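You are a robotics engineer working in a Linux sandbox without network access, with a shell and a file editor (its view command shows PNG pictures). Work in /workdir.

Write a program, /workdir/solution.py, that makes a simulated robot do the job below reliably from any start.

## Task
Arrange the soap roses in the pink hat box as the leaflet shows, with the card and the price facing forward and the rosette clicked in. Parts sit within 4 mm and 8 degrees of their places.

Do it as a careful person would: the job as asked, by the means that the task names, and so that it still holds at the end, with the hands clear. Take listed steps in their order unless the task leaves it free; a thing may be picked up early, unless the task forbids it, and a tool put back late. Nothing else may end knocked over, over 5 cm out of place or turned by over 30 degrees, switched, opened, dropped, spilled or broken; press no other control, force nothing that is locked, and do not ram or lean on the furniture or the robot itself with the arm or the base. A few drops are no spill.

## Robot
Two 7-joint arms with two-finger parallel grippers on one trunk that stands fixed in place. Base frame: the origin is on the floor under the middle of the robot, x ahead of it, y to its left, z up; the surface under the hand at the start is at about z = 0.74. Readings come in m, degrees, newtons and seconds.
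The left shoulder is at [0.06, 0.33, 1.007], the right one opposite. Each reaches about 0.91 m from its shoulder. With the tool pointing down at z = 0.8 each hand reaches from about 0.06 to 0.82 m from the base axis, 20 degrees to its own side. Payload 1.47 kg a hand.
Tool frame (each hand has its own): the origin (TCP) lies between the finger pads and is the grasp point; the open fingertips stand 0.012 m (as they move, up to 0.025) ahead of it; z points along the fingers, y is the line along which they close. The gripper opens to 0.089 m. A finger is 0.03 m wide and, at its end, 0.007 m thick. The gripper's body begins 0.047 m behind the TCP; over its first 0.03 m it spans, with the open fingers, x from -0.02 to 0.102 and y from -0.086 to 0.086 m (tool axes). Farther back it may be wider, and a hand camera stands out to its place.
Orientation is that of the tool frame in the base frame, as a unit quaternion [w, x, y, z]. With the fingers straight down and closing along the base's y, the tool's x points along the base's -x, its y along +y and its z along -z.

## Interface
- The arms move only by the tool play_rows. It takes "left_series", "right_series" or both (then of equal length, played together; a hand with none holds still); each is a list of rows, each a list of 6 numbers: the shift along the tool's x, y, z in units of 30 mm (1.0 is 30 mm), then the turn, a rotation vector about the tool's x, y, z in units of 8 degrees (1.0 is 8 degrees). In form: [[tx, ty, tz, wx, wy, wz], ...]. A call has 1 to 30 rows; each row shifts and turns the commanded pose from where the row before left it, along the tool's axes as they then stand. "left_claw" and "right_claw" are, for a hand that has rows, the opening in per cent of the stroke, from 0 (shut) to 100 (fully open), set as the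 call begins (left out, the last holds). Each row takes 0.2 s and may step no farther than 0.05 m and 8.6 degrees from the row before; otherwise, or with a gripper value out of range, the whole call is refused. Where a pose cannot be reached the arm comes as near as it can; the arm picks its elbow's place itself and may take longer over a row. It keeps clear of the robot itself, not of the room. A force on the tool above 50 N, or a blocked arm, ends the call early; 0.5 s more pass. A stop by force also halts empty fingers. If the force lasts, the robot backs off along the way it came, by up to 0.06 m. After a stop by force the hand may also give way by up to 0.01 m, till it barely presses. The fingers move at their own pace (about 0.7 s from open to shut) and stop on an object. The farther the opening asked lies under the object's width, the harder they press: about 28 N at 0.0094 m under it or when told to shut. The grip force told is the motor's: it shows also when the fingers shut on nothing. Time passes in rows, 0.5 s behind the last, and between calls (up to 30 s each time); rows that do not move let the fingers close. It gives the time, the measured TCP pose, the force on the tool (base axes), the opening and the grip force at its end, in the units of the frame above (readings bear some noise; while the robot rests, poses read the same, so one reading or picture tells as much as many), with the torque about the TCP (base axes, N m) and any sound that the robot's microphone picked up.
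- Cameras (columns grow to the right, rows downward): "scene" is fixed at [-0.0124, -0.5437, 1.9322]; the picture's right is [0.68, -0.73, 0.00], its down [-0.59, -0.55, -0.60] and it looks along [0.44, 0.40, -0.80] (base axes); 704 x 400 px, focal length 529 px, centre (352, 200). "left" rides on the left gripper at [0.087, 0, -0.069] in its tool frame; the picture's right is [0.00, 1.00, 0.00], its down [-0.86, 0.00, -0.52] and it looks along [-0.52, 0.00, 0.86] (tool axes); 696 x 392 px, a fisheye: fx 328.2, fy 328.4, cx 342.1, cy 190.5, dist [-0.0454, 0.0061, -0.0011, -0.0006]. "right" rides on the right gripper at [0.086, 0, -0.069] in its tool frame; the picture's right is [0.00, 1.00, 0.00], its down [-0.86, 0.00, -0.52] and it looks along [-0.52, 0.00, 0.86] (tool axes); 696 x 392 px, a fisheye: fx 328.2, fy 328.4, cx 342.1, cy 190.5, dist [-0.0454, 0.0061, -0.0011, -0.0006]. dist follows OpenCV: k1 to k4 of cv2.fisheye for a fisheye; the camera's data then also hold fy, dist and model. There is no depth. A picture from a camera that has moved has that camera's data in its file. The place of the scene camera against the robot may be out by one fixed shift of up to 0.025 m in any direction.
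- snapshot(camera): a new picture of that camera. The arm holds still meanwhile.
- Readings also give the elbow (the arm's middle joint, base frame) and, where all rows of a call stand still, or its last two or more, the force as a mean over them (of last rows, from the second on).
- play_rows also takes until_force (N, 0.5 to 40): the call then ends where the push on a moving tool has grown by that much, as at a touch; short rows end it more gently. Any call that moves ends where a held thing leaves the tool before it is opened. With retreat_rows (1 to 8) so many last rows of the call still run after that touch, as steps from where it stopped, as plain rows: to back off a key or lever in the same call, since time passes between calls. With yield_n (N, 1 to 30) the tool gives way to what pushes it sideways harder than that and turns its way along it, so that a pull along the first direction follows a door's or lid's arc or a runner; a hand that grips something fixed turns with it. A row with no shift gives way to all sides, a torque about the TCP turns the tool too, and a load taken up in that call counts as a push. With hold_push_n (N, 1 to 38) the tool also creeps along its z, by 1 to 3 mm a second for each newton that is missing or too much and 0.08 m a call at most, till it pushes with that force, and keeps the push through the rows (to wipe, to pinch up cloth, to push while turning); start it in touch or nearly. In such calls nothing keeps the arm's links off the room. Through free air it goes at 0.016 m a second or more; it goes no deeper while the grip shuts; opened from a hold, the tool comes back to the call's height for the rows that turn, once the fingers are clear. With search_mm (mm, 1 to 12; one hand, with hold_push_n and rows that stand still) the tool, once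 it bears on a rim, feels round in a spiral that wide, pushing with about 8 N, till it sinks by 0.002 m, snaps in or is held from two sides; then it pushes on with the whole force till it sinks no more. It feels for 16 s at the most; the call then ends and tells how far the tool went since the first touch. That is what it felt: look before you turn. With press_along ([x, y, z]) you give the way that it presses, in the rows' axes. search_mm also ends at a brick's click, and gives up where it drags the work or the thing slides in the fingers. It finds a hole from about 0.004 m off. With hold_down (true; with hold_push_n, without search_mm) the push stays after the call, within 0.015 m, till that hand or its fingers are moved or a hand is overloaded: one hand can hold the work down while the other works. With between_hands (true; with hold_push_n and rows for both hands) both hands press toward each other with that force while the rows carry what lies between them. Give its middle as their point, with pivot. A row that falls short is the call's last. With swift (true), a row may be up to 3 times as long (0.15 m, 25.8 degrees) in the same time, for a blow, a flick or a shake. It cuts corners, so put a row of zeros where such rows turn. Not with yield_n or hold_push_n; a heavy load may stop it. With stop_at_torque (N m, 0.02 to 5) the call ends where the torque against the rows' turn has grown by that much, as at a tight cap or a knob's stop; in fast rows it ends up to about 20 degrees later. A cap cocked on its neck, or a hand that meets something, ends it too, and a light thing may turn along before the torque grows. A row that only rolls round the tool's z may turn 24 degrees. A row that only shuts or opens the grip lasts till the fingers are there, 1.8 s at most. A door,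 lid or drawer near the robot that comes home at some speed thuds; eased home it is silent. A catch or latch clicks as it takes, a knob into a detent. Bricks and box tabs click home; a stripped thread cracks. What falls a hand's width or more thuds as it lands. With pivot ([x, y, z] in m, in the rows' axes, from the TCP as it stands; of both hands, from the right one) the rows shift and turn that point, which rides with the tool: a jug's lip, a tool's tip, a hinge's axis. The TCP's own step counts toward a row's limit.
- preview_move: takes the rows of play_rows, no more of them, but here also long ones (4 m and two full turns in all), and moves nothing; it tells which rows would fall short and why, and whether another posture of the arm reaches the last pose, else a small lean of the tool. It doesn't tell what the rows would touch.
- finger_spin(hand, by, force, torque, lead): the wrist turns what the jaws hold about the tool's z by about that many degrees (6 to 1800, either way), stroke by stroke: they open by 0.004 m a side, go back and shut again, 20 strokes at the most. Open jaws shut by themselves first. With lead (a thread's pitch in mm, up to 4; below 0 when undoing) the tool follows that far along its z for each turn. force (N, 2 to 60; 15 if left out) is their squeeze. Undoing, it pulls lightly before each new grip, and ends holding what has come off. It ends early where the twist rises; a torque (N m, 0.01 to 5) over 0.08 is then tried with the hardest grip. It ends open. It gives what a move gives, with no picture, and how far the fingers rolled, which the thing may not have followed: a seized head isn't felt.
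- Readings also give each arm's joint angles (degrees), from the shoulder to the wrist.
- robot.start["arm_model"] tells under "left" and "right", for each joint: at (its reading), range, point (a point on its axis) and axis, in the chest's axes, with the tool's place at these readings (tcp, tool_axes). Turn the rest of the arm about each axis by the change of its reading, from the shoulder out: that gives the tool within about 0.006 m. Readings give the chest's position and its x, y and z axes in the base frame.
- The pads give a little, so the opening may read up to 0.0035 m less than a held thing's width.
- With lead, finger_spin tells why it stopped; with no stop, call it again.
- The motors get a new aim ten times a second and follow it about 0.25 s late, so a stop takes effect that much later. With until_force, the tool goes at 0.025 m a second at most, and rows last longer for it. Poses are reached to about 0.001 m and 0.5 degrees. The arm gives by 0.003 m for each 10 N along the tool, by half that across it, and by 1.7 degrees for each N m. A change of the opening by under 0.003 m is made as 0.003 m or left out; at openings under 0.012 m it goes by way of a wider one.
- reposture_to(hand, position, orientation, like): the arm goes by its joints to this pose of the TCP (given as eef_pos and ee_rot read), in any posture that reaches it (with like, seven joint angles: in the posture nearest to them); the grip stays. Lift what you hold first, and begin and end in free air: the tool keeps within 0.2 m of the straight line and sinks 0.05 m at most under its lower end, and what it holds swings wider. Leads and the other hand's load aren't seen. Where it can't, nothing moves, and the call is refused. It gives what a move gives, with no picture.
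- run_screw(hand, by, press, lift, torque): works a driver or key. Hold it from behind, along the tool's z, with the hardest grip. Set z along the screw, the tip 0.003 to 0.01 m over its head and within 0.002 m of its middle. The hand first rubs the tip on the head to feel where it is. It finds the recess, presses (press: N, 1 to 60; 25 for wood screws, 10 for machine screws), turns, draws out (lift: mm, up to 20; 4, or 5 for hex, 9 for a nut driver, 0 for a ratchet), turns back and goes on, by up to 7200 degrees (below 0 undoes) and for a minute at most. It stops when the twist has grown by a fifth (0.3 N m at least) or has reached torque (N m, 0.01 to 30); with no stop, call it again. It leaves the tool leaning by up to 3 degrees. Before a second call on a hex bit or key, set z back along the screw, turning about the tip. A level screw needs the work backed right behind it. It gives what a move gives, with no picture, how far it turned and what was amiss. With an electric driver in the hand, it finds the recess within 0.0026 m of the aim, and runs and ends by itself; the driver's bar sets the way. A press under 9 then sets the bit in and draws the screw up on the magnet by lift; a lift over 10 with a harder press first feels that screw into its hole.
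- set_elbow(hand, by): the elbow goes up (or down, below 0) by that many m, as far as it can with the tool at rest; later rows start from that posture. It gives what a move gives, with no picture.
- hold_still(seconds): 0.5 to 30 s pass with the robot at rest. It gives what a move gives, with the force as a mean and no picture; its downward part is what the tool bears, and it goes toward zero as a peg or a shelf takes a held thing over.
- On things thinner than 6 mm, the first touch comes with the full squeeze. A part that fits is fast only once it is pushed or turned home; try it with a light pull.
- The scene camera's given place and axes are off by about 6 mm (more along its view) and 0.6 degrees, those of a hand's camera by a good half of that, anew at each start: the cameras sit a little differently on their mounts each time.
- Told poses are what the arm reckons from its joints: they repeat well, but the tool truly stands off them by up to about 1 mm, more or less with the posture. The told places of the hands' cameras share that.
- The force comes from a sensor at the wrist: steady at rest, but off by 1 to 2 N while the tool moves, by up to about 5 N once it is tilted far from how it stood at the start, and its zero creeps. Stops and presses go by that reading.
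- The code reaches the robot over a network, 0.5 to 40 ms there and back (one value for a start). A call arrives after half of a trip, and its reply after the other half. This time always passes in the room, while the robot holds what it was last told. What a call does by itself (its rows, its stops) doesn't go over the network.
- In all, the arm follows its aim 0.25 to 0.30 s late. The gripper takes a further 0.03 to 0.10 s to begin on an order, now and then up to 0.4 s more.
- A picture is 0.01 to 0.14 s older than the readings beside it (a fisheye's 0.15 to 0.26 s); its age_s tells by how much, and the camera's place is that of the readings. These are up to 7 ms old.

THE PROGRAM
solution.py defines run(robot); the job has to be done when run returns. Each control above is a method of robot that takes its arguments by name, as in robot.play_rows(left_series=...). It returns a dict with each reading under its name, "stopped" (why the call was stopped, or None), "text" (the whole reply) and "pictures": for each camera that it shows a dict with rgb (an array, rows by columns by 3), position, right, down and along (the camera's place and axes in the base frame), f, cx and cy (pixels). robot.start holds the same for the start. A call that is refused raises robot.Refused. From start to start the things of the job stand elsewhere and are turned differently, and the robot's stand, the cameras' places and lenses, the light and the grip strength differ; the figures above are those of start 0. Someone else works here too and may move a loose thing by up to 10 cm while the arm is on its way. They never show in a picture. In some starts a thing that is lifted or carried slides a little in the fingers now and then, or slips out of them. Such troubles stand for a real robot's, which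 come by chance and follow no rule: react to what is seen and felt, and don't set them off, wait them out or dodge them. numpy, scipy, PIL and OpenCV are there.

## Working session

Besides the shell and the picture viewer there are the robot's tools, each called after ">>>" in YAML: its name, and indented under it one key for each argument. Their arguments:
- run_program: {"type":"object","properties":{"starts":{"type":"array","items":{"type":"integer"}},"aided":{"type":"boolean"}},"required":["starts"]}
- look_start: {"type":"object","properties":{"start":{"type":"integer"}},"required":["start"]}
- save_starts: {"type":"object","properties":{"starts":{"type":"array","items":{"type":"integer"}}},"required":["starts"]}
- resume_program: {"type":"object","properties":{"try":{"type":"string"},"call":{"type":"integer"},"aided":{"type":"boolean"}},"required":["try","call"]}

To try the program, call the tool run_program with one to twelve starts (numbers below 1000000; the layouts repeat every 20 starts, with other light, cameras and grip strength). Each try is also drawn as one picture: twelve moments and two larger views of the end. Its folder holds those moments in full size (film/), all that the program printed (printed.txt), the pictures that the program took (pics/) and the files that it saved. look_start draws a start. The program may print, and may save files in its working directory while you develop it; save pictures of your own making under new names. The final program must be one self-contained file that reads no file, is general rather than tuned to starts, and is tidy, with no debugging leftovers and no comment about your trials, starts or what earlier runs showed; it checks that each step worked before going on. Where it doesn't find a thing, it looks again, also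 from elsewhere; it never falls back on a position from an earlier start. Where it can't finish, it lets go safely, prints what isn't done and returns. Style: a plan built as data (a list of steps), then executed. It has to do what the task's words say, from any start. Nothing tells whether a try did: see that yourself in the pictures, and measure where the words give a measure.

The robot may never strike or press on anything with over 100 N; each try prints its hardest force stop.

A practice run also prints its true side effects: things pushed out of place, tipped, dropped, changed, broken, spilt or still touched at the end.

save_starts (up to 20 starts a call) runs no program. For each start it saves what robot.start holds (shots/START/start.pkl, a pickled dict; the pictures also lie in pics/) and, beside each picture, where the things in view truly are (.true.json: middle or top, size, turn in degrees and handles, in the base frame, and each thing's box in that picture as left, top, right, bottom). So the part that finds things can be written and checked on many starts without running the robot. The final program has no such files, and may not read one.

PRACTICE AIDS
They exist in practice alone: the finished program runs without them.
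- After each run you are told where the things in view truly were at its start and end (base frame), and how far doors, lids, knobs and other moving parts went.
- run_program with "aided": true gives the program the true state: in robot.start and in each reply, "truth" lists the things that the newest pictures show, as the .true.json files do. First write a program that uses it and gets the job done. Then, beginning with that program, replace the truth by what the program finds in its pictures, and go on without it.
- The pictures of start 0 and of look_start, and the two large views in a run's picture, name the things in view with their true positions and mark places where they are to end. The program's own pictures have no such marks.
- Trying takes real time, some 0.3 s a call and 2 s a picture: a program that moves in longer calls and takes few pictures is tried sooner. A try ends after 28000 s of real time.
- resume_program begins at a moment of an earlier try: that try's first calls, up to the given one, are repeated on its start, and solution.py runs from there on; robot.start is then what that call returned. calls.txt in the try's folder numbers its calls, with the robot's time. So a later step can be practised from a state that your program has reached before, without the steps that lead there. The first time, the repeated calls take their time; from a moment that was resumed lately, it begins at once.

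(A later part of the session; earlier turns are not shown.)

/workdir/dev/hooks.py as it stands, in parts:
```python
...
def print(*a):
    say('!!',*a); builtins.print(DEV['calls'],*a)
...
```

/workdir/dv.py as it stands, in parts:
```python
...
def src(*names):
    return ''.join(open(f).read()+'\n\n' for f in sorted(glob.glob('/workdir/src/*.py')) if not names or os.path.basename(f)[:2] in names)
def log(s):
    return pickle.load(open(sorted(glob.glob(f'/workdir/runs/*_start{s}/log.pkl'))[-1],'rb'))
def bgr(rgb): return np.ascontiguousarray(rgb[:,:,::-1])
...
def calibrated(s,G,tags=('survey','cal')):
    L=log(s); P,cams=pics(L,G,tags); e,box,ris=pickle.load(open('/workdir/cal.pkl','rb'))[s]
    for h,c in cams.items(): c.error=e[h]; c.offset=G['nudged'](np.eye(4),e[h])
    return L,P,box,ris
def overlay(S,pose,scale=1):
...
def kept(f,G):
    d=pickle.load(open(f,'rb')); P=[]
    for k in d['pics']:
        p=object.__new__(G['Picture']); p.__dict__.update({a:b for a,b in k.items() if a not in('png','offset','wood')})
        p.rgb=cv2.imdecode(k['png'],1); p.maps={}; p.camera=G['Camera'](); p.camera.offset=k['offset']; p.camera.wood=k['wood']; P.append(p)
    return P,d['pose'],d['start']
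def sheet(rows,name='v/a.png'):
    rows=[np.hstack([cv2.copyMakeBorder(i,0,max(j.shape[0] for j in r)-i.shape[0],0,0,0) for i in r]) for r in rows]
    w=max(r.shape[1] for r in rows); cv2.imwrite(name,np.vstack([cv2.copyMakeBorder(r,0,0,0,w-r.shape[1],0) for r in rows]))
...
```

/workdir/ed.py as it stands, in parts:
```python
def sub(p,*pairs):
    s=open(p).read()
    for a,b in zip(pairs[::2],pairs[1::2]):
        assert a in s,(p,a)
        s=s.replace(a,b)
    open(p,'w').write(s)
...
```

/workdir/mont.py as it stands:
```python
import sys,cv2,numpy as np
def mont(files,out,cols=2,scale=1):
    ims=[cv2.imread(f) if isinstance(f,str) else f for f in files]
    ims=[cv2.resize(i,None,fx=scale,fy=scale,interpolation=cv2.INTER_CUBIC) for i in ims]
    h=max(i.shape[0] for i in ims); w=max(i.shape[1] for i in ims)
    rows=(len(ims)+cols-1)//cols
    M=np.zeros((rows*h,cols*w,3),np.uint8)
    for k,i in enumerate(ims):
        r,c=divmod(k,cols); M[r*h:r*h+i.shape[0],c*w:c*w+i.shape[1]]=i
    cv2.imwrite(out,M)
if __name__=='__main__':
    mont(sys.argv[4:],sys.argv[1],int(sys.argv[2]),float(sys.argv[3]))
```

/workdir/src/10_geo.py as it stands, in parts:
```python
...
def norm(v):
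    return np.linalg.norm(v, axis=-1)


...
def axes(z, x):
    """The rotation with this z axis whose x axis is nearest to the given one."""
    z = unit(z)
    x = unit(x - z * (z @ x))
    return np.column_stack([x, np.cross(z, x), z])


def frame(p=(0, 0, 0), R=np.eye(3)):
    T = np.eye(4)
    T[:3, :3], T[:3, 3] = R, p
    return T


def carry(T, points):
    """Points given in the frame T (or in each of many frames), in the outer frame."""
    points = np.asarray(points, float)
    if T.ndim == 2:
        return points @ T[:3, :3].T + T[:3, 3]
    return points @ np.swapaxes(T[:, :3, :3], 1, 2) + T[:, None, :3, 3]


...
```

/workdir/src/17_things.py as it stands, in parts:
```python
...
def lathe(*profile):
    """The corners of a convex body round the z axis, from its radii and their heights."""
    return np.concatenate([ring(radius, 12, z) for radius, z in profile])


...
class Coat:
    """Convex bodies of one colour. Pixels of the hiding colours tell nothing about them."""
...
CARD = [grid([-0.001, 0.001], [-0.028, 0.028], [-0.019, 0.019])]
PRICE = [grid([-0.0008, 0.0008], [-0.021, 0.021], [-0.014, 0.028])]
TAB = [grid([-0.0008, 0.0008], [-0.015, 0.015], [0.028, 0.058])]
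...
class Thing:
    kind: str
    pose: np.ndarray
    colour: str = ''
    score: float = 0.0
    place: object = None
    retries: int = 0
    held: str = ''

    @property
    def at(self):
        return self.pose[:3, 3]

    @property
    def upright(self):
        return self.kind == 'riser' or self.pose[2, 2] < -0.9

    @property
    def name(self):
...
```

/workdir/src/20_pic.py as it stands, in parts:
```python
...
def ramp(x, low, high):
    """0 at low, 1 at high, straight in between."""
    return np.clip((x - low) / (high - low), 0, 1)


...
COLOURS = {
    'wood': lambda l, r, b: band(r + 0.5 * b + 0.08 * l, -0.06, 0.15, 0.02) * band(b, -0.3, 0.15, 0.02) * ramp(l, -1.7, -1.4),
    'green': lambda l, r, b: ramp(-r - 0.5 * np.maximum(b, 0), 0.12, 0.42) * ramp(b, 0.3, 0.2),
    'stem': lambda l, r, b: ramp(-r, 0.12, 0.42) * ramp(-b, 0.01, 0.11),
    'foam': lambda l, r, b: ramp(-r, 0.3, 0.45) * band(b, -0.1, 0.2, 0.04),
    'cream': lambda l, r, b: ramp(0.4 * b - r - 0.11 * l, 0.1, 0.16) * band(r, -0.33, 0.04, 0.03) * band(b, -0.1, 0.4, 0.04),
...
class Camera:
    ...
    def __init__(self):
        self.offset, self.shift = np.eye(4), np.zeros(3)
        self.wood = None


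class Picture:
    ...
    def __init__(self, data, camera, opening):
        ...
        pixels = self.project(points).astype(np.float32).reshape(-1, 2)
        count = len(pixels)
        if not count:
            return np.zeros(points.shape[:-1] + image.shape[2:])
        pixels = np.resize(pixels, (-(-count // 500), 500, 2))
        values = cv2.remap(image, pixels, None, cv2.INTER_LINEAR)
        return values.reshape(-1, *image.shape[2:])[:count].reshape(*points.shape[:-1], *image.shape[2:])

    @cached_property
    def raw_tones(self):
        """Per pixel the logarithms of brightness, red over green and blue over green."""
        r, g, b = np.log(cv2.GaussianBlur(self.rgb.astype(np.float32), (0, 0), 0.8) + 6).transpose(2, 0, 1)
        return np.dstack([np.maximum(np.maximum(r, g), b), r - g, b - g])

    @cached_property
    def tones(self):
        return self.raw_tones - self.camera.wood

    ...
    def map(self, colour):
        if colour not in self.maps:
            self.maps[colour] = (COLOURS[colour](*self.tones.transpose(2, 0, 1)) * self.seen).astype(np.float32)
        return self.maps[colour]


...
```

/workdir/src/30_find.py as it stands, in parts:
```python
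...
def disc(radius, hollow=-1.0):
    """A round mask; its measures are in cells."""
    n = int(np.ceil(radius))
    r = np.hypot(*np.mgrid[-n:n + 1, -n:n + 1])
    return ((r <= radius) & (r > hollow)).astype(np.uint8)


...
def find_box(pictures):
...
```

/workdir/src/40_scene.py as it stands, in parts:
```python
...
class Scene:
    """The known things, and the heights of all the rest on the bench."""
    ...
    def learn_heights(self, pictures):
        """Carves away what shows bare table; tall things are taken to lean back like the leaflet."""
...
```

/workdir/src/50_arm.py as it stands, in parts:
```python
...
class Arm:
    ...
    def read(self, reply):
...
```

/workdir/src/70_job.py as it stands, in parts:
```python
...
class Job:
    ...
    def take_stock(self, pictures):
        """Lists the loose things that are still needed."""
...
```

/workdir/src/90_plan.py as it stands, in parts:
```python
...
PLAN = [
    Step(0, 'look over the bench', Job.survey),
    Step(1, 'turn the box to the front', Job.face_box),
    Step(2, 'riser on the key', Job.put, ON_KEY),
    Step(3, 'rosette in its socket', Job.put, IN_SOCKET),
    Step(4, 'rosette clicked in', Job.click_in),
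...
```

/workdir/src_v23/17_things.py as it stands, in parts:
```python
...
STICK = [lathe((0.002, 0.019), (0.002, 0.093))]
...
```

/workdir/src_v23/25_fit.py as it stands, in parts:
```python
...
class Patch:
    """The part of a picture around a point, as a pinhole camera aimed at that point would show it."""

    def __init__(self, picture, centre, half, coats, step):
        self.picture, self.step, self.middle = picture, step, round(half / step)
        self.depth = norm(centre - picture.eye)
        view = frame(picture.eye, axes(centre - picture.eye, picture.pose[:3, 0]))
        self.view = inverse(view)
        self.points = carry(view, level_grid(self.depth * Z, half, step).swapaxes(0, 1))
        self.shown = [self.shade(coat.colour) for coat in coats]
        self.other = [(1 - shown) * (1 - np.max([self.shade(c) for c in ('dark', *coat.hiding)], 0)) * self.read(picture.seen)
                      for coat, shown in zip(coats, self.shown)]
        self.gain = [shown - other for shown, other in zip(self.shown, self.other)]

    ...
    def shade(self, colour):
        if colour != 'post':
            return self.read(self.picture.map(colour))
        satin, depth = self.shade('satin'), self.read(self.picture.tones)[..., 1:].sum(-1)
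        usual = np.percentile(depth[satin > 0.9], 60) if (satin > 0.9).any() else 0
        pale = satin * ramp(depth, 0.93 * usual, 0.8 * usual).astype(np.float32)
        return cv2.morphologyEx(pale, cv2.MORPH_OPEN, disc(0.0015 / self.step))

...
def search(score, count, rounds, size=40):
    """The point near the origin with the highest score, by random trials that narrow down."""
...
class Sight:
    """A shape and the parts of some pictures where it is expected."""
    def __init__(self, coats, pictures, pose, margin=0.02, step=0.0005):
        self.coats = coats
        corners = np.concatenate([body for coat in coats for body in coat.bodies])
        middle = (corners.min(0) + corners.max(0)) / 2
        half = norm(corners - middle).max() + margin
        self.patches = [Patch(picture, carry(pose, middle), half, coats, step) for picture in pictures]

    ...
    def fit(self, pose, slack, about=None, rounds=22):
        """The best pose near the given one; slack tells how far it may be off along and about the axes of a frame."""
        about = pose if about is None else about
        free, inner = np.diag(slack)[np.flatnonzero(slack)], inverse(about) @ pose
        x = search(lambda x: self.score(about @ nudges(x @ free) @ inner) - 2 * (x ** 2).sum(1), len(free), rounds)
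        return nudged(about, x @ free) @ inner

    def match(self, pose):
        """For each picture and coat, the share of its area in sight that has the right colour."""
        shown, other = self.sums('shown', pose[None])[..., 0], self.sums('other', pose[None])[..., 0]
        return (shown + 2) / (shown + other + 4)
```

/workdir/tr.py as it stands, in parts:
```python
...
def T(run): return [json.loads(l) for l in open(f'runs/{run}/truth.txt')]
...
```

View /workdir/v/a.png

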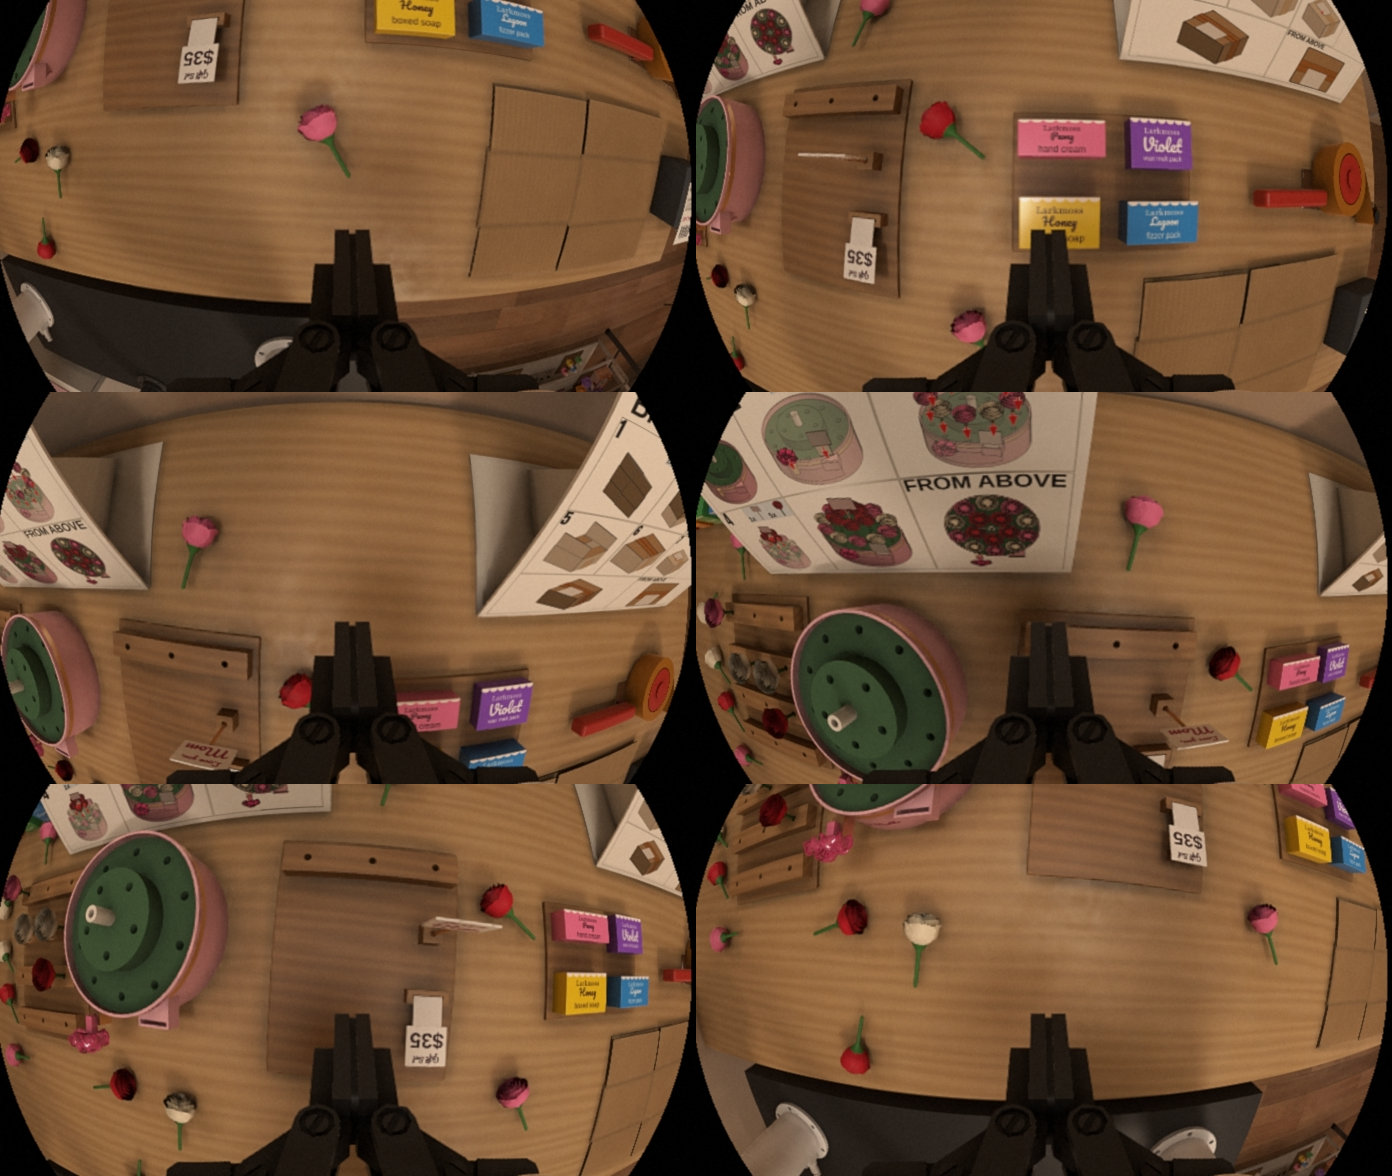

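```bash
cd /workdir; python - <<'E'
import re,glob,numpy as np
for d in sorted(glob.glob('runs/02[36]_start*')):
    L=open(d+'/log.txt').read().splitlines(); out=[]; last=None; n=0
    for l in L:
        m=re.search(r'claw (\w+) ([\d.]+) ([\d.]+)',l)
        if m: last=m.group(2); fresh=True
        m=re.search(r'fit fit_\S+ (\w+) at \[(.*?)\] moved \[(.*?)\] \[(.*?)\]',l)
        if m and last:
            at=np.array(m.group(2).split(),float); mv=np.array(m.group(3).split(),float); r=np.array(m.group(4).split(),float)
            if at[2]>.9 and fresh and r.any():
                n+=1; fresh=False
                if np.linalg.norm(mv)>3.5 or np.linalg.norm(r)>7: out.append('%s/%s %s %s'%(m.group(1),last,mv.round().astype(int).tolist(),r.round().astype(int).tolist()))
    print(d[5:],sum('slipped' in l for l in L),n,' | '.join(out))
E
```

```text
023_start52 0 25 paper/0.0 [1, -13, -8] [-2, 0, 0] | stem/0.033 [2, -2, -3] [0, 0, 0] | stem/0.033 [-1, -1, -4] [1, -1, 0] | stem/0.033 [3, 2, -2] [0, 1, 0]
023_start53 0 28 paper/0.0 [1, -19, -8] [2, 0, 0] | stem/0.033 [0, 0, -4] [-1, 1, 0] | stem/0.033 [2, 2, -6] [-1, 0, 0] | paper/0.0 [1, 0, 18] [2, 0, 0]
023_start54 1 27 paper/0.0 [1, -7, -4] [-7, 0, 0]
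023_start56 0 28 satin/0.0 [4, 1, -2] [0, 2, 0] | paper/0.0 [0, 0, -4] [0, 0, 0] | stem/0.033 [0, 0, 6] [0, 1, 0] | paper/0.0 [1, -8, 0] [2, 0, 0]
026_start70 5 28 white/0.0 [0, 0, -4] [0, 0, 0]
026_start71 0 0 
026_start72 1 29 stem/0.033 [0, 1, 4] [0, -1, 0] | white/0.0 [-1, 3, 5] [-2, 0, 0]
026_start73 0 28 satin/0.0 [4, 0, 3] [-1, 9, 1] | stem/0.033 [1, -2, -4] [2, 0, 0]
026_start74 0 0 
026_start75 1 28 satin/0.0 [3, 1, 1] [0, 2, -1]
026_start76 0 28 
026_start77 3 25 white/0.0 [0, -1, 4] [-1, 0, 0] | stem/0.033 [-3, -2, 0] [0, -1, 0] | white/0.0 [1, 5, -1] [-2, 0, 0]
026_start78 0 29 
026_start79 3 26 stem/0.033 [-3, 2, 0] [2, 1, 0]
026_start80 1 27 
026_start82 0 27 satin/0.0 [1, -1, -2] [0, 9, 0] | stem/0.033 [2, -1, -3] [0, 0, 0]
```

```bash
cd /workdir; cat dv.py; python - <<'E'
import cv2,numpy as np,re
out=[]
for s in (70,72,73,75,76,77,78,80,82):
    L=open(f'runs/026_start{s}/log.txt').read().split('PLAN card')[1]
    n=re.findall(r'fit (fit_\S+)\.jpg white',L)[1]
    im=cv2.imread(f'runs/026_start{s}/{n}.jpg'); out.append(im); print(s,n)
cv2.imwrite('v/a.png',np.hstack(out[:7]))
E
```

```text
import pickle,glob,cv2,numpy as np,os
from mont import mont
np.set_printoptions(precision=4,suppress=True,linewidth=200)
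def src(*names):
    return ''.join(open(f).read()+'\n\n' for f in sorted(glob.glob('/workdir/src/*.py')) if not names or os.path.basename(f)[:2] in names)
def log(s):
    return pickle.load(open(sorted(glob.glob(f'/workdir/runs/*_start{s}/log.pkl'))[-1],'rb'))
def bgr(rgb): return np.ascontiguousarray(rgb[:,:,::-1])
def truth(L):
    T={}
    for t in L['start']['truth']+[t for v in L['views'] for t in v['truth']]:
        if not any(k[0]==t['name'] and np.linalg.norm(np.array(k[1])-t['centre'])<0.005 for k in T): T[(t['name'],tuple(t['centre']))]=t
    return list(T.values())
def pics(L,G,tags=('survey','cal')):
    cams={h:G['Camera']() for h in ('left','right')}
    P=[]
    for v in L['views']:
        if v['tag'] in tags:
            p=G['Picture'](v['pic'],cams[v['hand']],v['reading'][v['hand']+'_grip_width']); p.hand=v['hand']; p.tag=v['tag']; p.reading=v['reading']; P.append(p)
    for h in cams: G['learn_wood'](cams[h],[p for p in P if p.hand==h and p.tag=='survey'])
    return P,cams

COL=dict(wood=(40,60,80),stem=(0,255,0),foam=(0,110,0),cream=(255,255,255),pink=(255,0,255),red=(0,0,255),box=(200,150,200))
def classes(p):
    o=sum(p.map(k)[...,None]*np.array(c) for k,c in COL.items())+(1-p.seen)[...,None]*(bgr(p.rgb)*1.5+[60,0,0])
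    return np.clip(o,0,255).astype(np.uint8)
def calibrated(s,G,tags=('survey','cal')):
    L=log(s); P,cams=pics(L,G,tags); e,box,ris=pickle.load(open('/workdir/cal.pkl','rb'))[s]
    for h,c in cams.items(): c.error=e[h]; c.offset=G['nudged'](np.eye(4),e[h])
    return L,P,box,ris
def overlay(S,pose,scale=1):
    out=[]
    for p in S.patches:
        im=bgr(p.picture.read(p.picture.rgb,p.points)); g=np.clip(p.gain[0]*127+128,0,255).astype(np.uint8)
        for im in (np.clip(im*1.3,0,255).astype(np.uint8),cv2.cvtColor(g,cv2.COLOR_GRAY2BGR)):
            im=cv2.resize(im,None,fx=scale,fy=scale,interpolation=cv2.INTER_CUBIC)
            for coat,col in list(zip(S.coats,((255,255,0),(0,255,255),(255,0,0))))[::-1]:
                for b in coat.bodies:
                    cv2.polylines(im,[cv2.convexHull(np.round(((p.project(pose[None],b)[0]+.5)*scale-.5)*16).astype(np.int32))],True,col,1,cv2.LINE_AA,4)
            out.append(im)
    return out
def kept(f,G):
    d=pickle.load(open(f,'rb')); P=[]
    for k in d['pics']:
        p=object.__new__(G['Picture']); p.__dict__.update({a:b for a,b in k.items() if a not in('png','offset','wood')})
        p.rgb=cv2.imdecode(k['png'],1); p.maps={}; p.camera=G['Camera'](); p.camera.offset=k['offset']; p.camera.wood=k['wood']; P.append(p)
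    return P,d['pose'],d['start']
def sheet(rows,name='v/a.png'):
    rows=[np.hstack([cv2.copyMakeBorder(i,0,max(j.shape[0] for j in r)-i.shape[0],0,0,0) for i in r]) for r in rows]
    w=max(r.shape[1] for r in rows); cv2.imwrite(name,np.vstack([cv2.copyMakeBorder(r,0,0,0,w-r.shape[1],0) for r in rows]))
def shot(f,G,cam,opening=0.04):
    import json
    d=json.load(open(f[:-4]+'.json')); d['rgb']=bgr(cv2.imread(f)); return G['Picture'](d,cam,opening)
70 fit_1426_73
72 fit_1167_67
73 fit_0960_65
75 fit_1136_69
76 fit_1053_66
77 fit_1261_63
78 fit_1145_66
80 fit_1005_65
82 fit_1005_65
```

View /workdir/v/a.png

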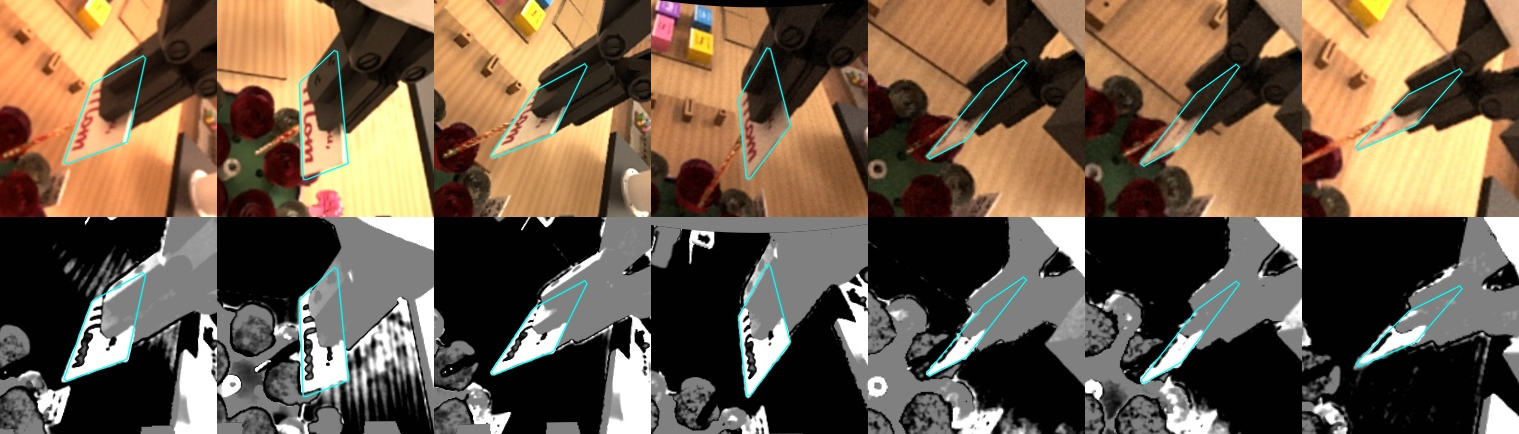

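```bash
cd /workdir; cat > t13.py <<'E'
from dv import *
import re
exec(src())
rows=[[],[],[],[]]
for s in (70,72,75,77,78,80):
    L=open(f'runs/026_start{s}/log.txt').read().split('PLAN card')[1]
    n=re.findall(r'fit (fit_\S+)\.jpg white',L)[1]
    P,pose,start=kept(f'runs/026_start{s}/{n}.pkl',globals())
    p=Patch(P[0],carry(pose,.06*Z),.05,[Coat('white',CARD)],.0004)
    rgb=p.read(P[0].rgb); t=p.read(P[0].tones)
    rows[0].append(np.clip(bgr(rgb)*1.3,0,255).astype(np.uint8))
    g=lambda a:cv2.cvtColor(np.clip(a,0,255).astype(np.uint8),cv2.COLOR_GRAY2BGR)
    rows[1].append(g(128-t[...,2]*300))
    k=disc(.003/.0004)
    rows[2].append(g(cv2.morphologyEx(-t[...,2],cv2.MORPH_TOPHAT,k)*700))
    lg=np.log(rgb.astype(np.float32)+6)
    rows[3].append(g(np.maximum(cv2.morphologyEx(lg,cv2.MORPH_TOPHAT,k),cv2.morphologyEx(lg,cv2.MORPH_BLACKHAT,k)).max(-1)*400))
sheet(rows)
E
python t13.py
```

```text
(no output)
```

View /workdir/v/a.png

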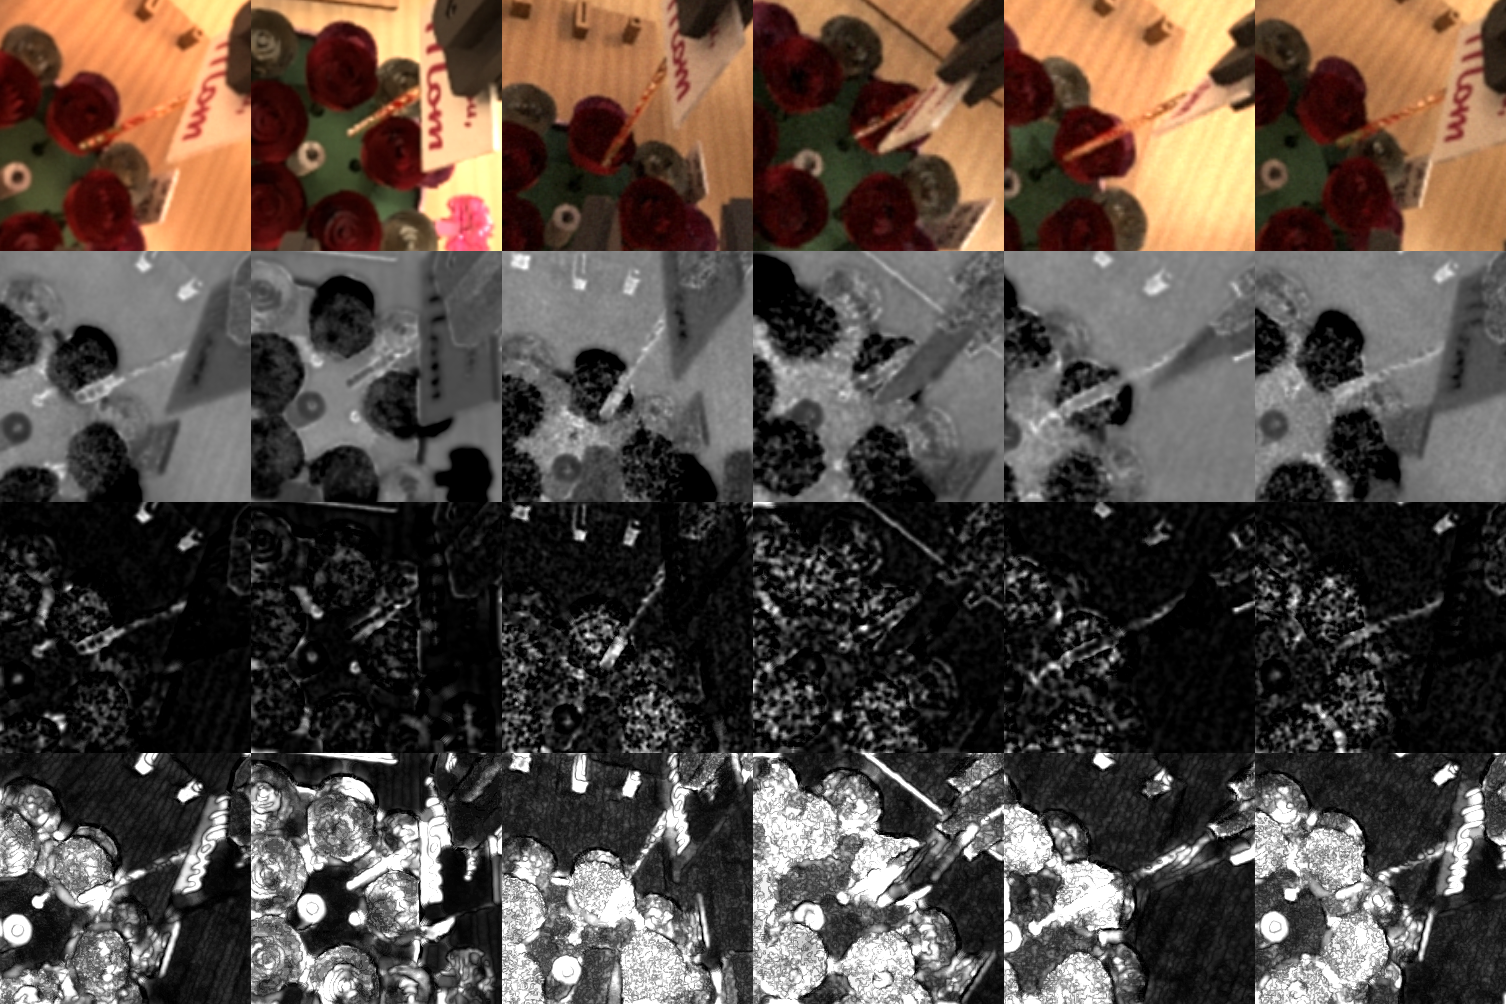

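```bash
cd /workdir; awk '/PLAN rosette/{f=1} /PLAN price/{f=0} f' runs/026_start77/log.txt | cut -c1-190; echo; awk '/PLAN rosette/{f=1} /PLAN price/{f=0} f' runs/026_start82/log.txt | cut -c1-260 | head -12; python - <<'E'
import cv2,numpy as np,glob,re
L=open('runs/026_start77/log.txt').read().split('PLAN rosette')[1].split('PLAN price')[0]
ims=[cv2.imread(f'runs/026_start77/{n}') for n in re.findall(r'fit (fit_\S+)',L)[-3:]]+[cv2.imread('runs/026_start77/fit_1288_65.jpg')]
from dv import sheet
sheet([ims])
E
```

```text
[121 157s 247r] PLAN rosette  [ 0.1048 -0.0397] (array([ 0.4408, -0.3741,  0.7742]), 'lying', 'right', 'post', 0.026, np.float64(2.7))
[132 168s 263r]   fit fit_0132_1.jpg satin at [ 0.4403 -0.3747  0.7759] moved [ 0.  -0.4 -0.1] [0.5 0.  1.2] match [[0.85, 0.87, 0.79], [0.94, 0.94, 0.94]] true-est pink soap rose [ 26.7 132
[135 173s 268r]   claw right 0.0 0.0068
[147 188s 304r]   fit fit_0147_2.jpg satin at [ 0.4489 -0.0786  0.9372] moved [ 3.2 -1.2  0.1] [-0.7  0.2  0.7] match [[0.64, 0.87], [0.9, 0.9]] true-est pink rosette [ 1.1 12.6 -9.2]
[150 194s 312r]   claw left 0.024 0.0317
[169 220s 348r]   box (5, 0) [-2.1 -1.3 -0.1] -0.83
[169 220s 348r]   fit fit_0169_3.jpg satin at [0.5392 0.0855 0.8927] moved [-1.2  0.9 -0.5] [ 0.2 -1.2 -0.6] match [[0.92, 0.9], [0.91, 0.9]] true-est green foam riser [ 91.8 -64.5 -53.7]
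[171 226s 356r]   slide left 6 to [0.5084 0.0919 0.8516] short 1.4 ang 0.2
[172 227s 359r]   slide left 5.0 to [0.5084 0.0919 0.8466] short 1.2 ang 0.2
[172 227s 359r]   feel True f [0.8 0.  0.5] h 0.9
[181 237s 368r]   box (21, 0) [0.4 0.6 0.4] -1.30
[181 237s 368r]   fit fit_0181_4.jpg satin at [0.5379 0.0839 0.8228] moved [-0.5 -3.3 -0.7] [ 0.  0. -0.] match [[0.89, 0.91]] true-est green foam riser [ 93.1 -61.9  16.2]
[181 237s 368r]   shows rosette 2 True [0.5383 0.0872 0.8221]
[187 244s 375r]   box (7, 0) [-0.   1.1 -0.7] 0.16
[190 251s 388r]   stop: play_rows stopped in row 19 (left hand): the force on the tool changed by as much as was asked; the commanded pose now lies on the row's line, as far along as the too
[190 251s 388r]   slide left 8 to [0.54   0.0875 0.8427] short 9.2 ang 0.4
[191 254s 399r]   stop: play_rows stopped in row 12 (left hand): the force on the tool changed by as much as was asked; the commanded pose now lies on the row's line, as far along as the too
[191 254s 399r]   slide left 15 to [0.54   0.0875 0.8357] short 15.0 ang 0.5
[199 263s 414r]   box (21, 0) [-0.5 -1.   0.3] 0.68
[199 263s 414r]   fit fit_0199_5.jpg satin at [0.538  0.0788 0.8217] moved [-2.9 -6.6 -0. ] [0. 0. 0.] match [[0.73, 0.77]] true-est green foam riser [ 92.  -56.8  17.3]
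[199 263s 414r]   shows rosette 2 True [0.5368 0.086  0.8217]

[122 156s 245r] PLAN rosette  [ 0.1048 -0.0397] (array([ 0.4446, -0.3841,  0.7709]), 'lying', 'right', 'post', 0.046, np.float64(10.0))
[136 173s 271r]   fit fit_0136_1.jpg satin at [ 0.4442 -0.385   0.7704] moved [-0.2  0.   0.3] [0.7 1.3 0.1] match [[0.92, 0.76, 0.86], [0.96, 0.95, 0.95]] true-est pink soap rose [256.8 187.   18.6]
[139 178s 276r]   stop: play_rows stopped in row 1 (right hand): the force on the tool passed its limit at 50 N (the readings are from after the stop); the commanded pose is now the measured one None [0.2, -0.6, -0.3] [0.1, -0.3, -0.3]
[139 178s 276r]   claw right 0.0 0.0067
[140 179s 278r]   slide right None to [ 0.4381 -0.393   0.8325] short 4.9 ang 0.9
[153 196s 304r]   fit fit_0153_2.jpg satin at [ 0.3889 -0.0789  0.9397] moved [ 0.7 -1.3 -1.8] [-0.   8.8  0.1] match [[0.54, 0.99], [0.94, 0.91]] true-est red soap rose [  -0.9   65.9 -180.7]
[156 202s 311r]   claw left 0.024 0.0321
[177 228s 343r]   box (3, 0) [-0.6 -0.3  0. ] -0.39
[177 228s 343r]   fit fit_0177_3.jpg satin at [0.5    0.0101 0.8923] moved [ 1.5 -1.  -0.6] [-0.3  0.7  2.2] match [[0.92, 0.87], [0.92, 0.9]] true-est green foam riser [109.  -30.1 -53.3]
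[179 235s 351r]   slide left 6 to [0.4747 0.0114 0.8497] short 0.6 ang 0.4
[180 236s 353r]   slide left 5.0 to [0.4747 0.0114 0.8447] short 0.7 ang 0.4
[180 236s 353r]   feel True f [ 0.7 -0.8 -0.8] h 2.5
```

View /workdir/v/a.png

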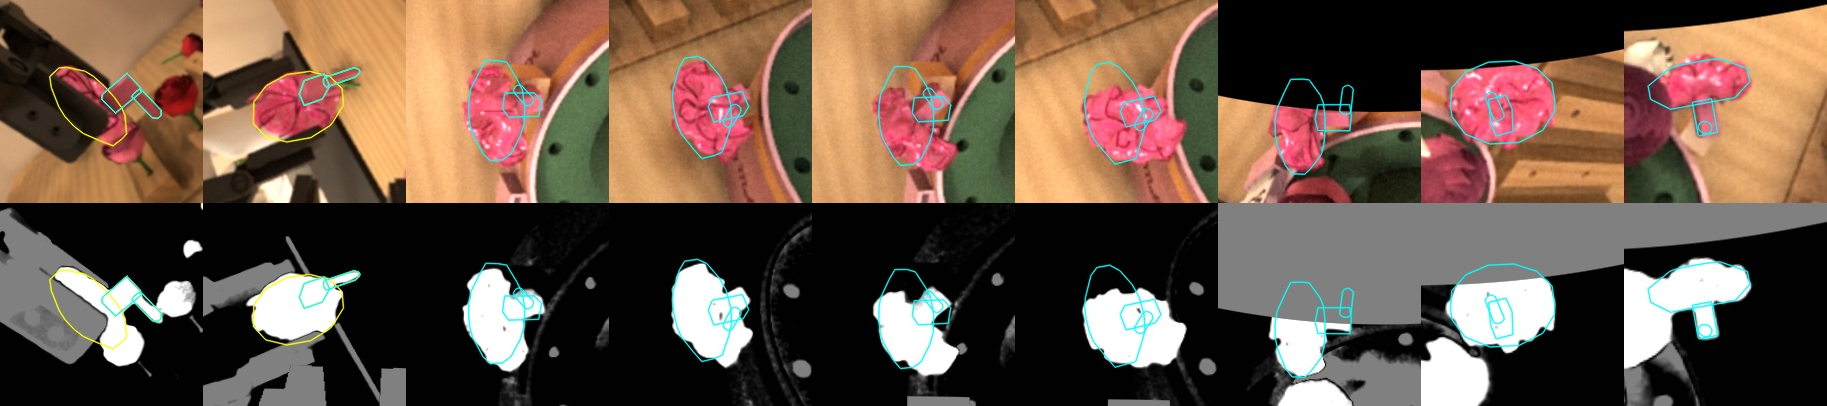

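```bash
cd /workdir; cat tr.py; python - <<'E'
from tr import T
import numpy as np
for s in (70,72,73,75,76,77,78,79,80,82):
    box=None; last={}
    print('==',s)
    for c,t,th in T(f'026_start{s}'):
        for x in th:
            if 'hat box' in x['name']: box=x
        for x in th:
            if any(k in x['name'] for k in ('rosette','price','card')) and box:
                d=np.array(x['centre'])-box['centre']; a=np.radians(box['yaw']-90); f=np.array([np.cos(a),np.sin(a),0]); l=np.cross([0,0,1],f)
                if np.hypot(d[0],d[1])<.15 and d[2]<.13:
                    v=(round(d@f*1000+7),round(d@l*1000),round(x['centre'][2]*1000),round((x['yaw']-box['yaw']+180)%360-180),x['tilt'])
                    if last.get(x['name'])!=v: print('  ',c,x['name'],v)
                    last[x['name']]=v
E
```

```text
import json,sys,glob,collections,numpy as np
def T(run): return [json.loads(l) for l in open(f'runs/{run}/truth.txt')]
if __name__=='__main__':
    for f in sorted(glob.glob('runs/02[01]_*')):
        L=T(f[5:]); h=collections.defaultdict(list)
        for n,t,tr in L:
            for k in tr:
                if 'rose' in k['name'] and k.get('tilt',0)<20 and k['centre'][2]<.87:
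                    key=(round(k['centre'][2],3),); h[key].append((k.get('tilt',0),round(k['centre'][0],2),round(k['centre'][1],2)))
        print(f[5:],{k[0]:dict(collections.Counter(x[0] for x in set(v))) for k,v in sorted(h.items()) if len(v)>8})
== 70
== 72
== 73
== 75
== 76
   148 greeting card pick (-59, 3, 805, 0, 3)
   148 hat box price card (7, 0, 783, 0, 2)
   227 hat box price card (7, 0, 899, 0, 0)
   233 hat box price card (7, 0, 856, 0, 0)
   234 hat box price card (7, 0, 838, 0, 0)
   235 hat box price card (7, 0, 830, 0, 0)
   236 hat box price card (7, 0, 830, 0, 1)
== 77
   142 greeting card pick (-58, 2, 805, 0, 3)
   142 hat box price card (7, 0, 783, 0, 2)
   651 hat box price card (7, 0, 830, 0, 4)
== 78
== 79
== 80
== 82
```

```bash
cd /workdir; cat mk.py; python - <<'E'
from tr import T
import collections
# which things are dropped from the list when it is full?
for c,t,th in T('026_start76')[:60]:
    if len(th)<16 or c<60: print(c,len(th),[x['name'].replace(' soap rose','') for x in th if 'soap rose' not in x['name']])
print([x for c,t,th in T('026_start76') for x in th if 'rosette' in x['name']][:1])
E
```

```text
import sys
from dv import src
s=src().rstrip()+'\n'
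if 'final' not in sys.argv:
    s+=open('dev/hooks.py').read()
    for f in sys.argv[1:]: s+='\n'+(open(f).read() if f.endswith('.py') else f)+'\n'
open('solution.py','w').write(s); compile(s,'solution.py','exec'); print(len(s.splitlines()),'lines')
1 16 ['pink hat box', 'green foam riser']
2 16 ['pink hat box', 'green foam riser']
3 16 ['pink hat box', 'green foam riser']
4 16 ['pink hat box', 'green foam riser']
5 16 ['pink hat box', 'green foam riser']
6 16 ['pink hat box', 'green foam riser']
7 16 ['pink hat box', 'green foam riser']
8 16 ['pink hat box', 'green foam riser']
9 16 ['pink hat box', 'green foam riser']
10 16 ['pink hat box', 'green foam riser']
11 16 ['pink hat box', 'green foam riser']
12 16 ['pink hat box', 'green foam riser']
13 16 ['pink hat box', 'green foam riser']
14 16 ['pink hat box', 'green foam riser']
15 16 ['pink hat box', 'green foam riser']
16 16 ['pink hat box', 'green foam riser']
17 16 ['pink hat box', 'green foam riser']
18 16 ['pink hat box', 'green foam riser']
19 16 ['pink hat box', 'green foam riser']
20 16 ['pink hat box', 'green foam riser']
21 16 ['pink hat box', 'green foam riser']
22 16 ['pink hat box', 'green foam riser']
23 16 ['pink hat box', 'green foam riser']
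24 16 ['pink hat box', 'green foam riser']
25 16 ['pink hat box', 'green foam riser']
26 16 ['pink hat box', 'green foam riser']
27 16 ['pink hat box', 'green foam riser']
28 16 ['pink hat box', 'green foam riser']
29 16 ['pink hat box', 'green foam riser']
30 16 ['pink hat box', 'green foam riser']
31 16 ['pink hat box', 'green foam riser']
32 16 ['pink hat box', 'green foam riser']
33 16 ['pink hat box', 'green foam riser']
34 16 ['pink hat box', 'green foam riser']
35 16 ['pink hat box', 'green foam riser']
36 16 ['pink hat box', 'green foam riser']
37 16 ['pink hat box', 'green foam riser']
38 16 ['pink hat box', 'green foam riser']
39 16 ['pink hat box', 'green foam riser']
40 16 ['pink hat box', 'green foam riser']
41 16 ['pink hat box', 'green foam riser']
42 16 ['pink hat box', 'green foam riser']
43 16 ['pink hat box', 'green foam riser']
44 16 ['pink hat box', 'green foam riser']
45 16 ['pink hat box', 'green foam riser']
46 16 ['pink hat box', 'green foam riser']
47 16 ['pink hat box', 'green foam riser']
48 16 ['pink hat box', 'green foam riser']
49 16 ['pink hat box', 'green foam riser']
50 16 ['pink hat box', 'green foam riser']
51 16 ['pink hat box', 'green foam riser']
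52 16 ['pink hat box', 'green foam riser']
53 16 ['pink hat box', 'green foam riser']
54 16 ['pink hat box', 'green foam riser']
55 16 ['pink hat box', 'green foam riser']
56 16 ['pink hat box', 'green foam riser']
57 16 ['pink hat box', 'green foam riser']
58 16 ['pink hat box', 'green foam riser']
59 16 ['pink hat box', 'green foam riser']
[]
```

```bash
cd /workdir; cat t10.py | head -40; cat > t14.py <<'E'
from dv import *
import resource,sys,time,tracemalloc
exec(src())
rss=lambda:resource.getrusage(resource.RUSAGE_SELF).ru_maxrss//1024
print('imports',rss())
L,P,box,ris=calibrated(21,globals(),('survey',)); del L
print('pics',rss())
box=find_box(P); print('box',rss())
J=object.__new__(Job); J.scene=Scene(); J.places=[s.place for s in PLAN if s.place]; J.box=Thing('box',box); J.scene.things=[J.box]; J.troubles=[]
print('scene',rss()); t=time.time()
J.take_stock(P); print('stock',rss(),time.time()-t); t=time.time()
J.scene.learn_heights(P); print('heights',rss(),time.time()-t)
E
python t14.py
```

```text
from dv import *
import sys,json,re
from tr import T
exec(src())
def cams(run):
    C={}
    for f in sorted(glob.glob(f'runs/{run}/fit_*.pkl'))[:12]:
        for p in kept(f,globals())[0]:
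            C[tuple(p.camera.offset[:3,3].round(6))]=p
    out={}
    for p in C.values():
        for h in ('left','right'):
            d=json.load(open(f'runs/{run}/pics/000_{h}.json'))
            if np.allclose(p.centre,[d['cx'],d['cy']],atol=.01) and np.allclose(p.focal[0],d['f'],atol=.01): out[h]=p.camera
    return out
def surveys(run):
    F=sorted([f for f in glob.glob(f'runs/{run}/pics/*.png') if 'scene' not in f],key=lambda f:int(os.path.basename(f).split('_')[0])); C=cams(run); out=[]
    hi=[abs(json.load(open(f[:-4]+'.json'))['position'][2]-1.09)<.004 for f in F]; k=0
    while k<len(F)-11:
        if all(hi[k:k+12]): out.append([shot(f,globals(),C[f.split('_')[-1][:-4]],0.0) for f in F[k:k+12]]); out[-1][0].name=F[k]; k+=12
        else: k+=1
    return out
if __name__=='__main__':
  for run in sys.argv[1:]:
    S=surveys(run); print(run,[os.path.basename(s[0].name) for s in S]); P=S[-1]; tr=T(run)
    print(' truth',{(t['name'][:4],tuple(t['centre']),t['yaw'],t['tilt']) for c,_,th in tr[-400:] for t in th if 'rose' in t['name'] and t['tilt']>20 and t['centre'][2]<.8 and not any(norm(np.array(t['centre'])-u['centre'])<.003 for u in tr[30][2])})
    for c in ('cream','pink','red'): print([(c,t.at.round(3),round(azimuth(t.pose[:3,2])-90),round(angle(t.pose[:3,2],-Z)),round(float(t.score),2)) for t in find_roses(P,c) if t.score>.3 and not t.upright])
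imports 98
pics 165
box 248
scene 317
stock 541 11.765923976898193
heights 541 0.21670269966125488
```

```bash
cd /workdir; cat ed.py; cp -r src src_v26; python - <<'E'
from ed import *
sub('src/20_pic.py','''    @cached_property
    def raw_tones''','''    @property
    def raw_tones''','''    @cached_property
    def tones''','''    @property
    def tones''','''            self.maps[colour] = (COLOURS[colour](*self.tones.transpose(2, 0, 1)) * self.seen).astype(np.float32)
        return self.maps[colour]''','''            self.maps[colour] = (255 * COLOURS[colour](*self.tones.transpose(2, 0, 1)) * self.seen).astype(np.uint8)
        return self.maps[colour] / np.float32(255)''')
sub('src/25_fit.py','''    def __init__(self, picture, centre, half, coats, step):
        self.picture, self.step, self.middle = picture, step, round(half / step)
        self.depth = norm(centre - picture.eye)
        view = frame(picture.eye, axes(centre - picture.eye, picture.pose[:3, 0]))''','''    def __init__(self, picture, centre, along, half, coats, step):
        self.picture, self.step, self.middle = picture, step, round(half / step)
        self.depth = norm(centre - picture.eye)
        view = frame(picture.eye, axes(centre - picture.eye, along))''',
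'''"""The part of a picture around a point, as a pinhole camera aimed at that point would show it."""''',
'''"""The part of a picture around a point, as a pinhole camera aimed at it would show it, with its rows along a given way."""''',
'''        if colour != 'post':
            return self.read(self.picture.map(colour))
        satin,''','''        return {'post': self.pale_satin, 'line': self.lines}.get(colour, lambda: self.read(self.picture.map(colour)))()

    def lines(self):
        """Where a thin line of any colour runs along the rows."""
        light = np.sqrt(self.read(self.picture.rgb) / self.read(self.picture.rgb).mean(dtype=np.float32))
        light = cv2.GaussianBlur(light, (0, 0), 0.003 / self.step, sigmaY=0.0004 / self.step)
        above, below = [light - np.roll(light, round(by / self.step), 0) for by in (0.003, -0.003)]
        return ramp(np.sqrt(np.maximum((above * below).sum(-1), 0)), 0.01, 0.14) * self.read(self.picture.seen)

    def pale_satin(self):
        satin,''',
'''Patch(picture, carry(pose, middle), half''','''Patch(picture, carry(pose, middle), pose[:3, 2], half''')
sub('src/17_things.py','''PRICE = [''','''STICK = [lathe((0.0013, 0.022), (0.0013, 0.095))]
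PRICE = [''')
E
python t14.py
cat > t13.py <<'E'
from dv import *
import re
exec(src())
rows=[[],[]]
for s in (70,72,75,77,78,80):
    L=open(f'runs/026_start{s}/log.txt').read().split('PLAN card')[1]
    n=re.findall(r'fit (fit_\S+)\.jpg white',L)[1]
    P,pose,start=kept(f'runs/026_start{s}/{n}.pkl',globals())
    S=Sight([Coat('line',STICK)],P,start)
    r=S.fit(start,[.002,.002,0,.03,.03,0]); print(s,S.match(r),(carry(r,.097*Z)-carry(pose,.097*Z))*1000,(carry(r,.097*Z)-carry(start,.097*Z))*1000)
    a,b=overlay(S,r); rows[0].append(a); rows[1].append(b)
sheet(rows)
E
python t13.py
```

```text
def sub(p,*pairs):
    s=open(p).read()
    for a,b in zip(pairs[::2],pairs[1::2]):
        assert a in s,(p,a)
        s=s.replace(a,b)
    open(p,'w').write(s)
def between(p,a,b,new):
    s=open(p).read(); i=s.index(a); j=s.index(b,i) if b else len(s)
    open(p,'w').write(s[:i]+new+s[j:])
imports 98
pics 128
box 163
scene 230
stock 369 11.733734130859375
heights 369 0.24184322357177734
70 [[0.651]] [1.4488 2.6924 0.7908] [2.5284 3.5708 0.0053]
72 [[0.9056]] [-0.0189 -4.729   4.7591] [1.5225 2.0077 0.0465]
75 [[0.741]] [-0.3009  0.5982 -0.1033] [0.4607 3.5522 0.0382]
77 [[0.576]] [ -0.3457 -15.1079  -1.0454] [ 1.0132 -6.968   0.1212]
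78 [[0.7989]] [ 3.3488  7.5864 -0.3743] [3.2761 6.4018 0.0698]
80 [[0.7481]] [2.4097 1.5793 1.3456] [2.7846 3.0805 0.0274]
```

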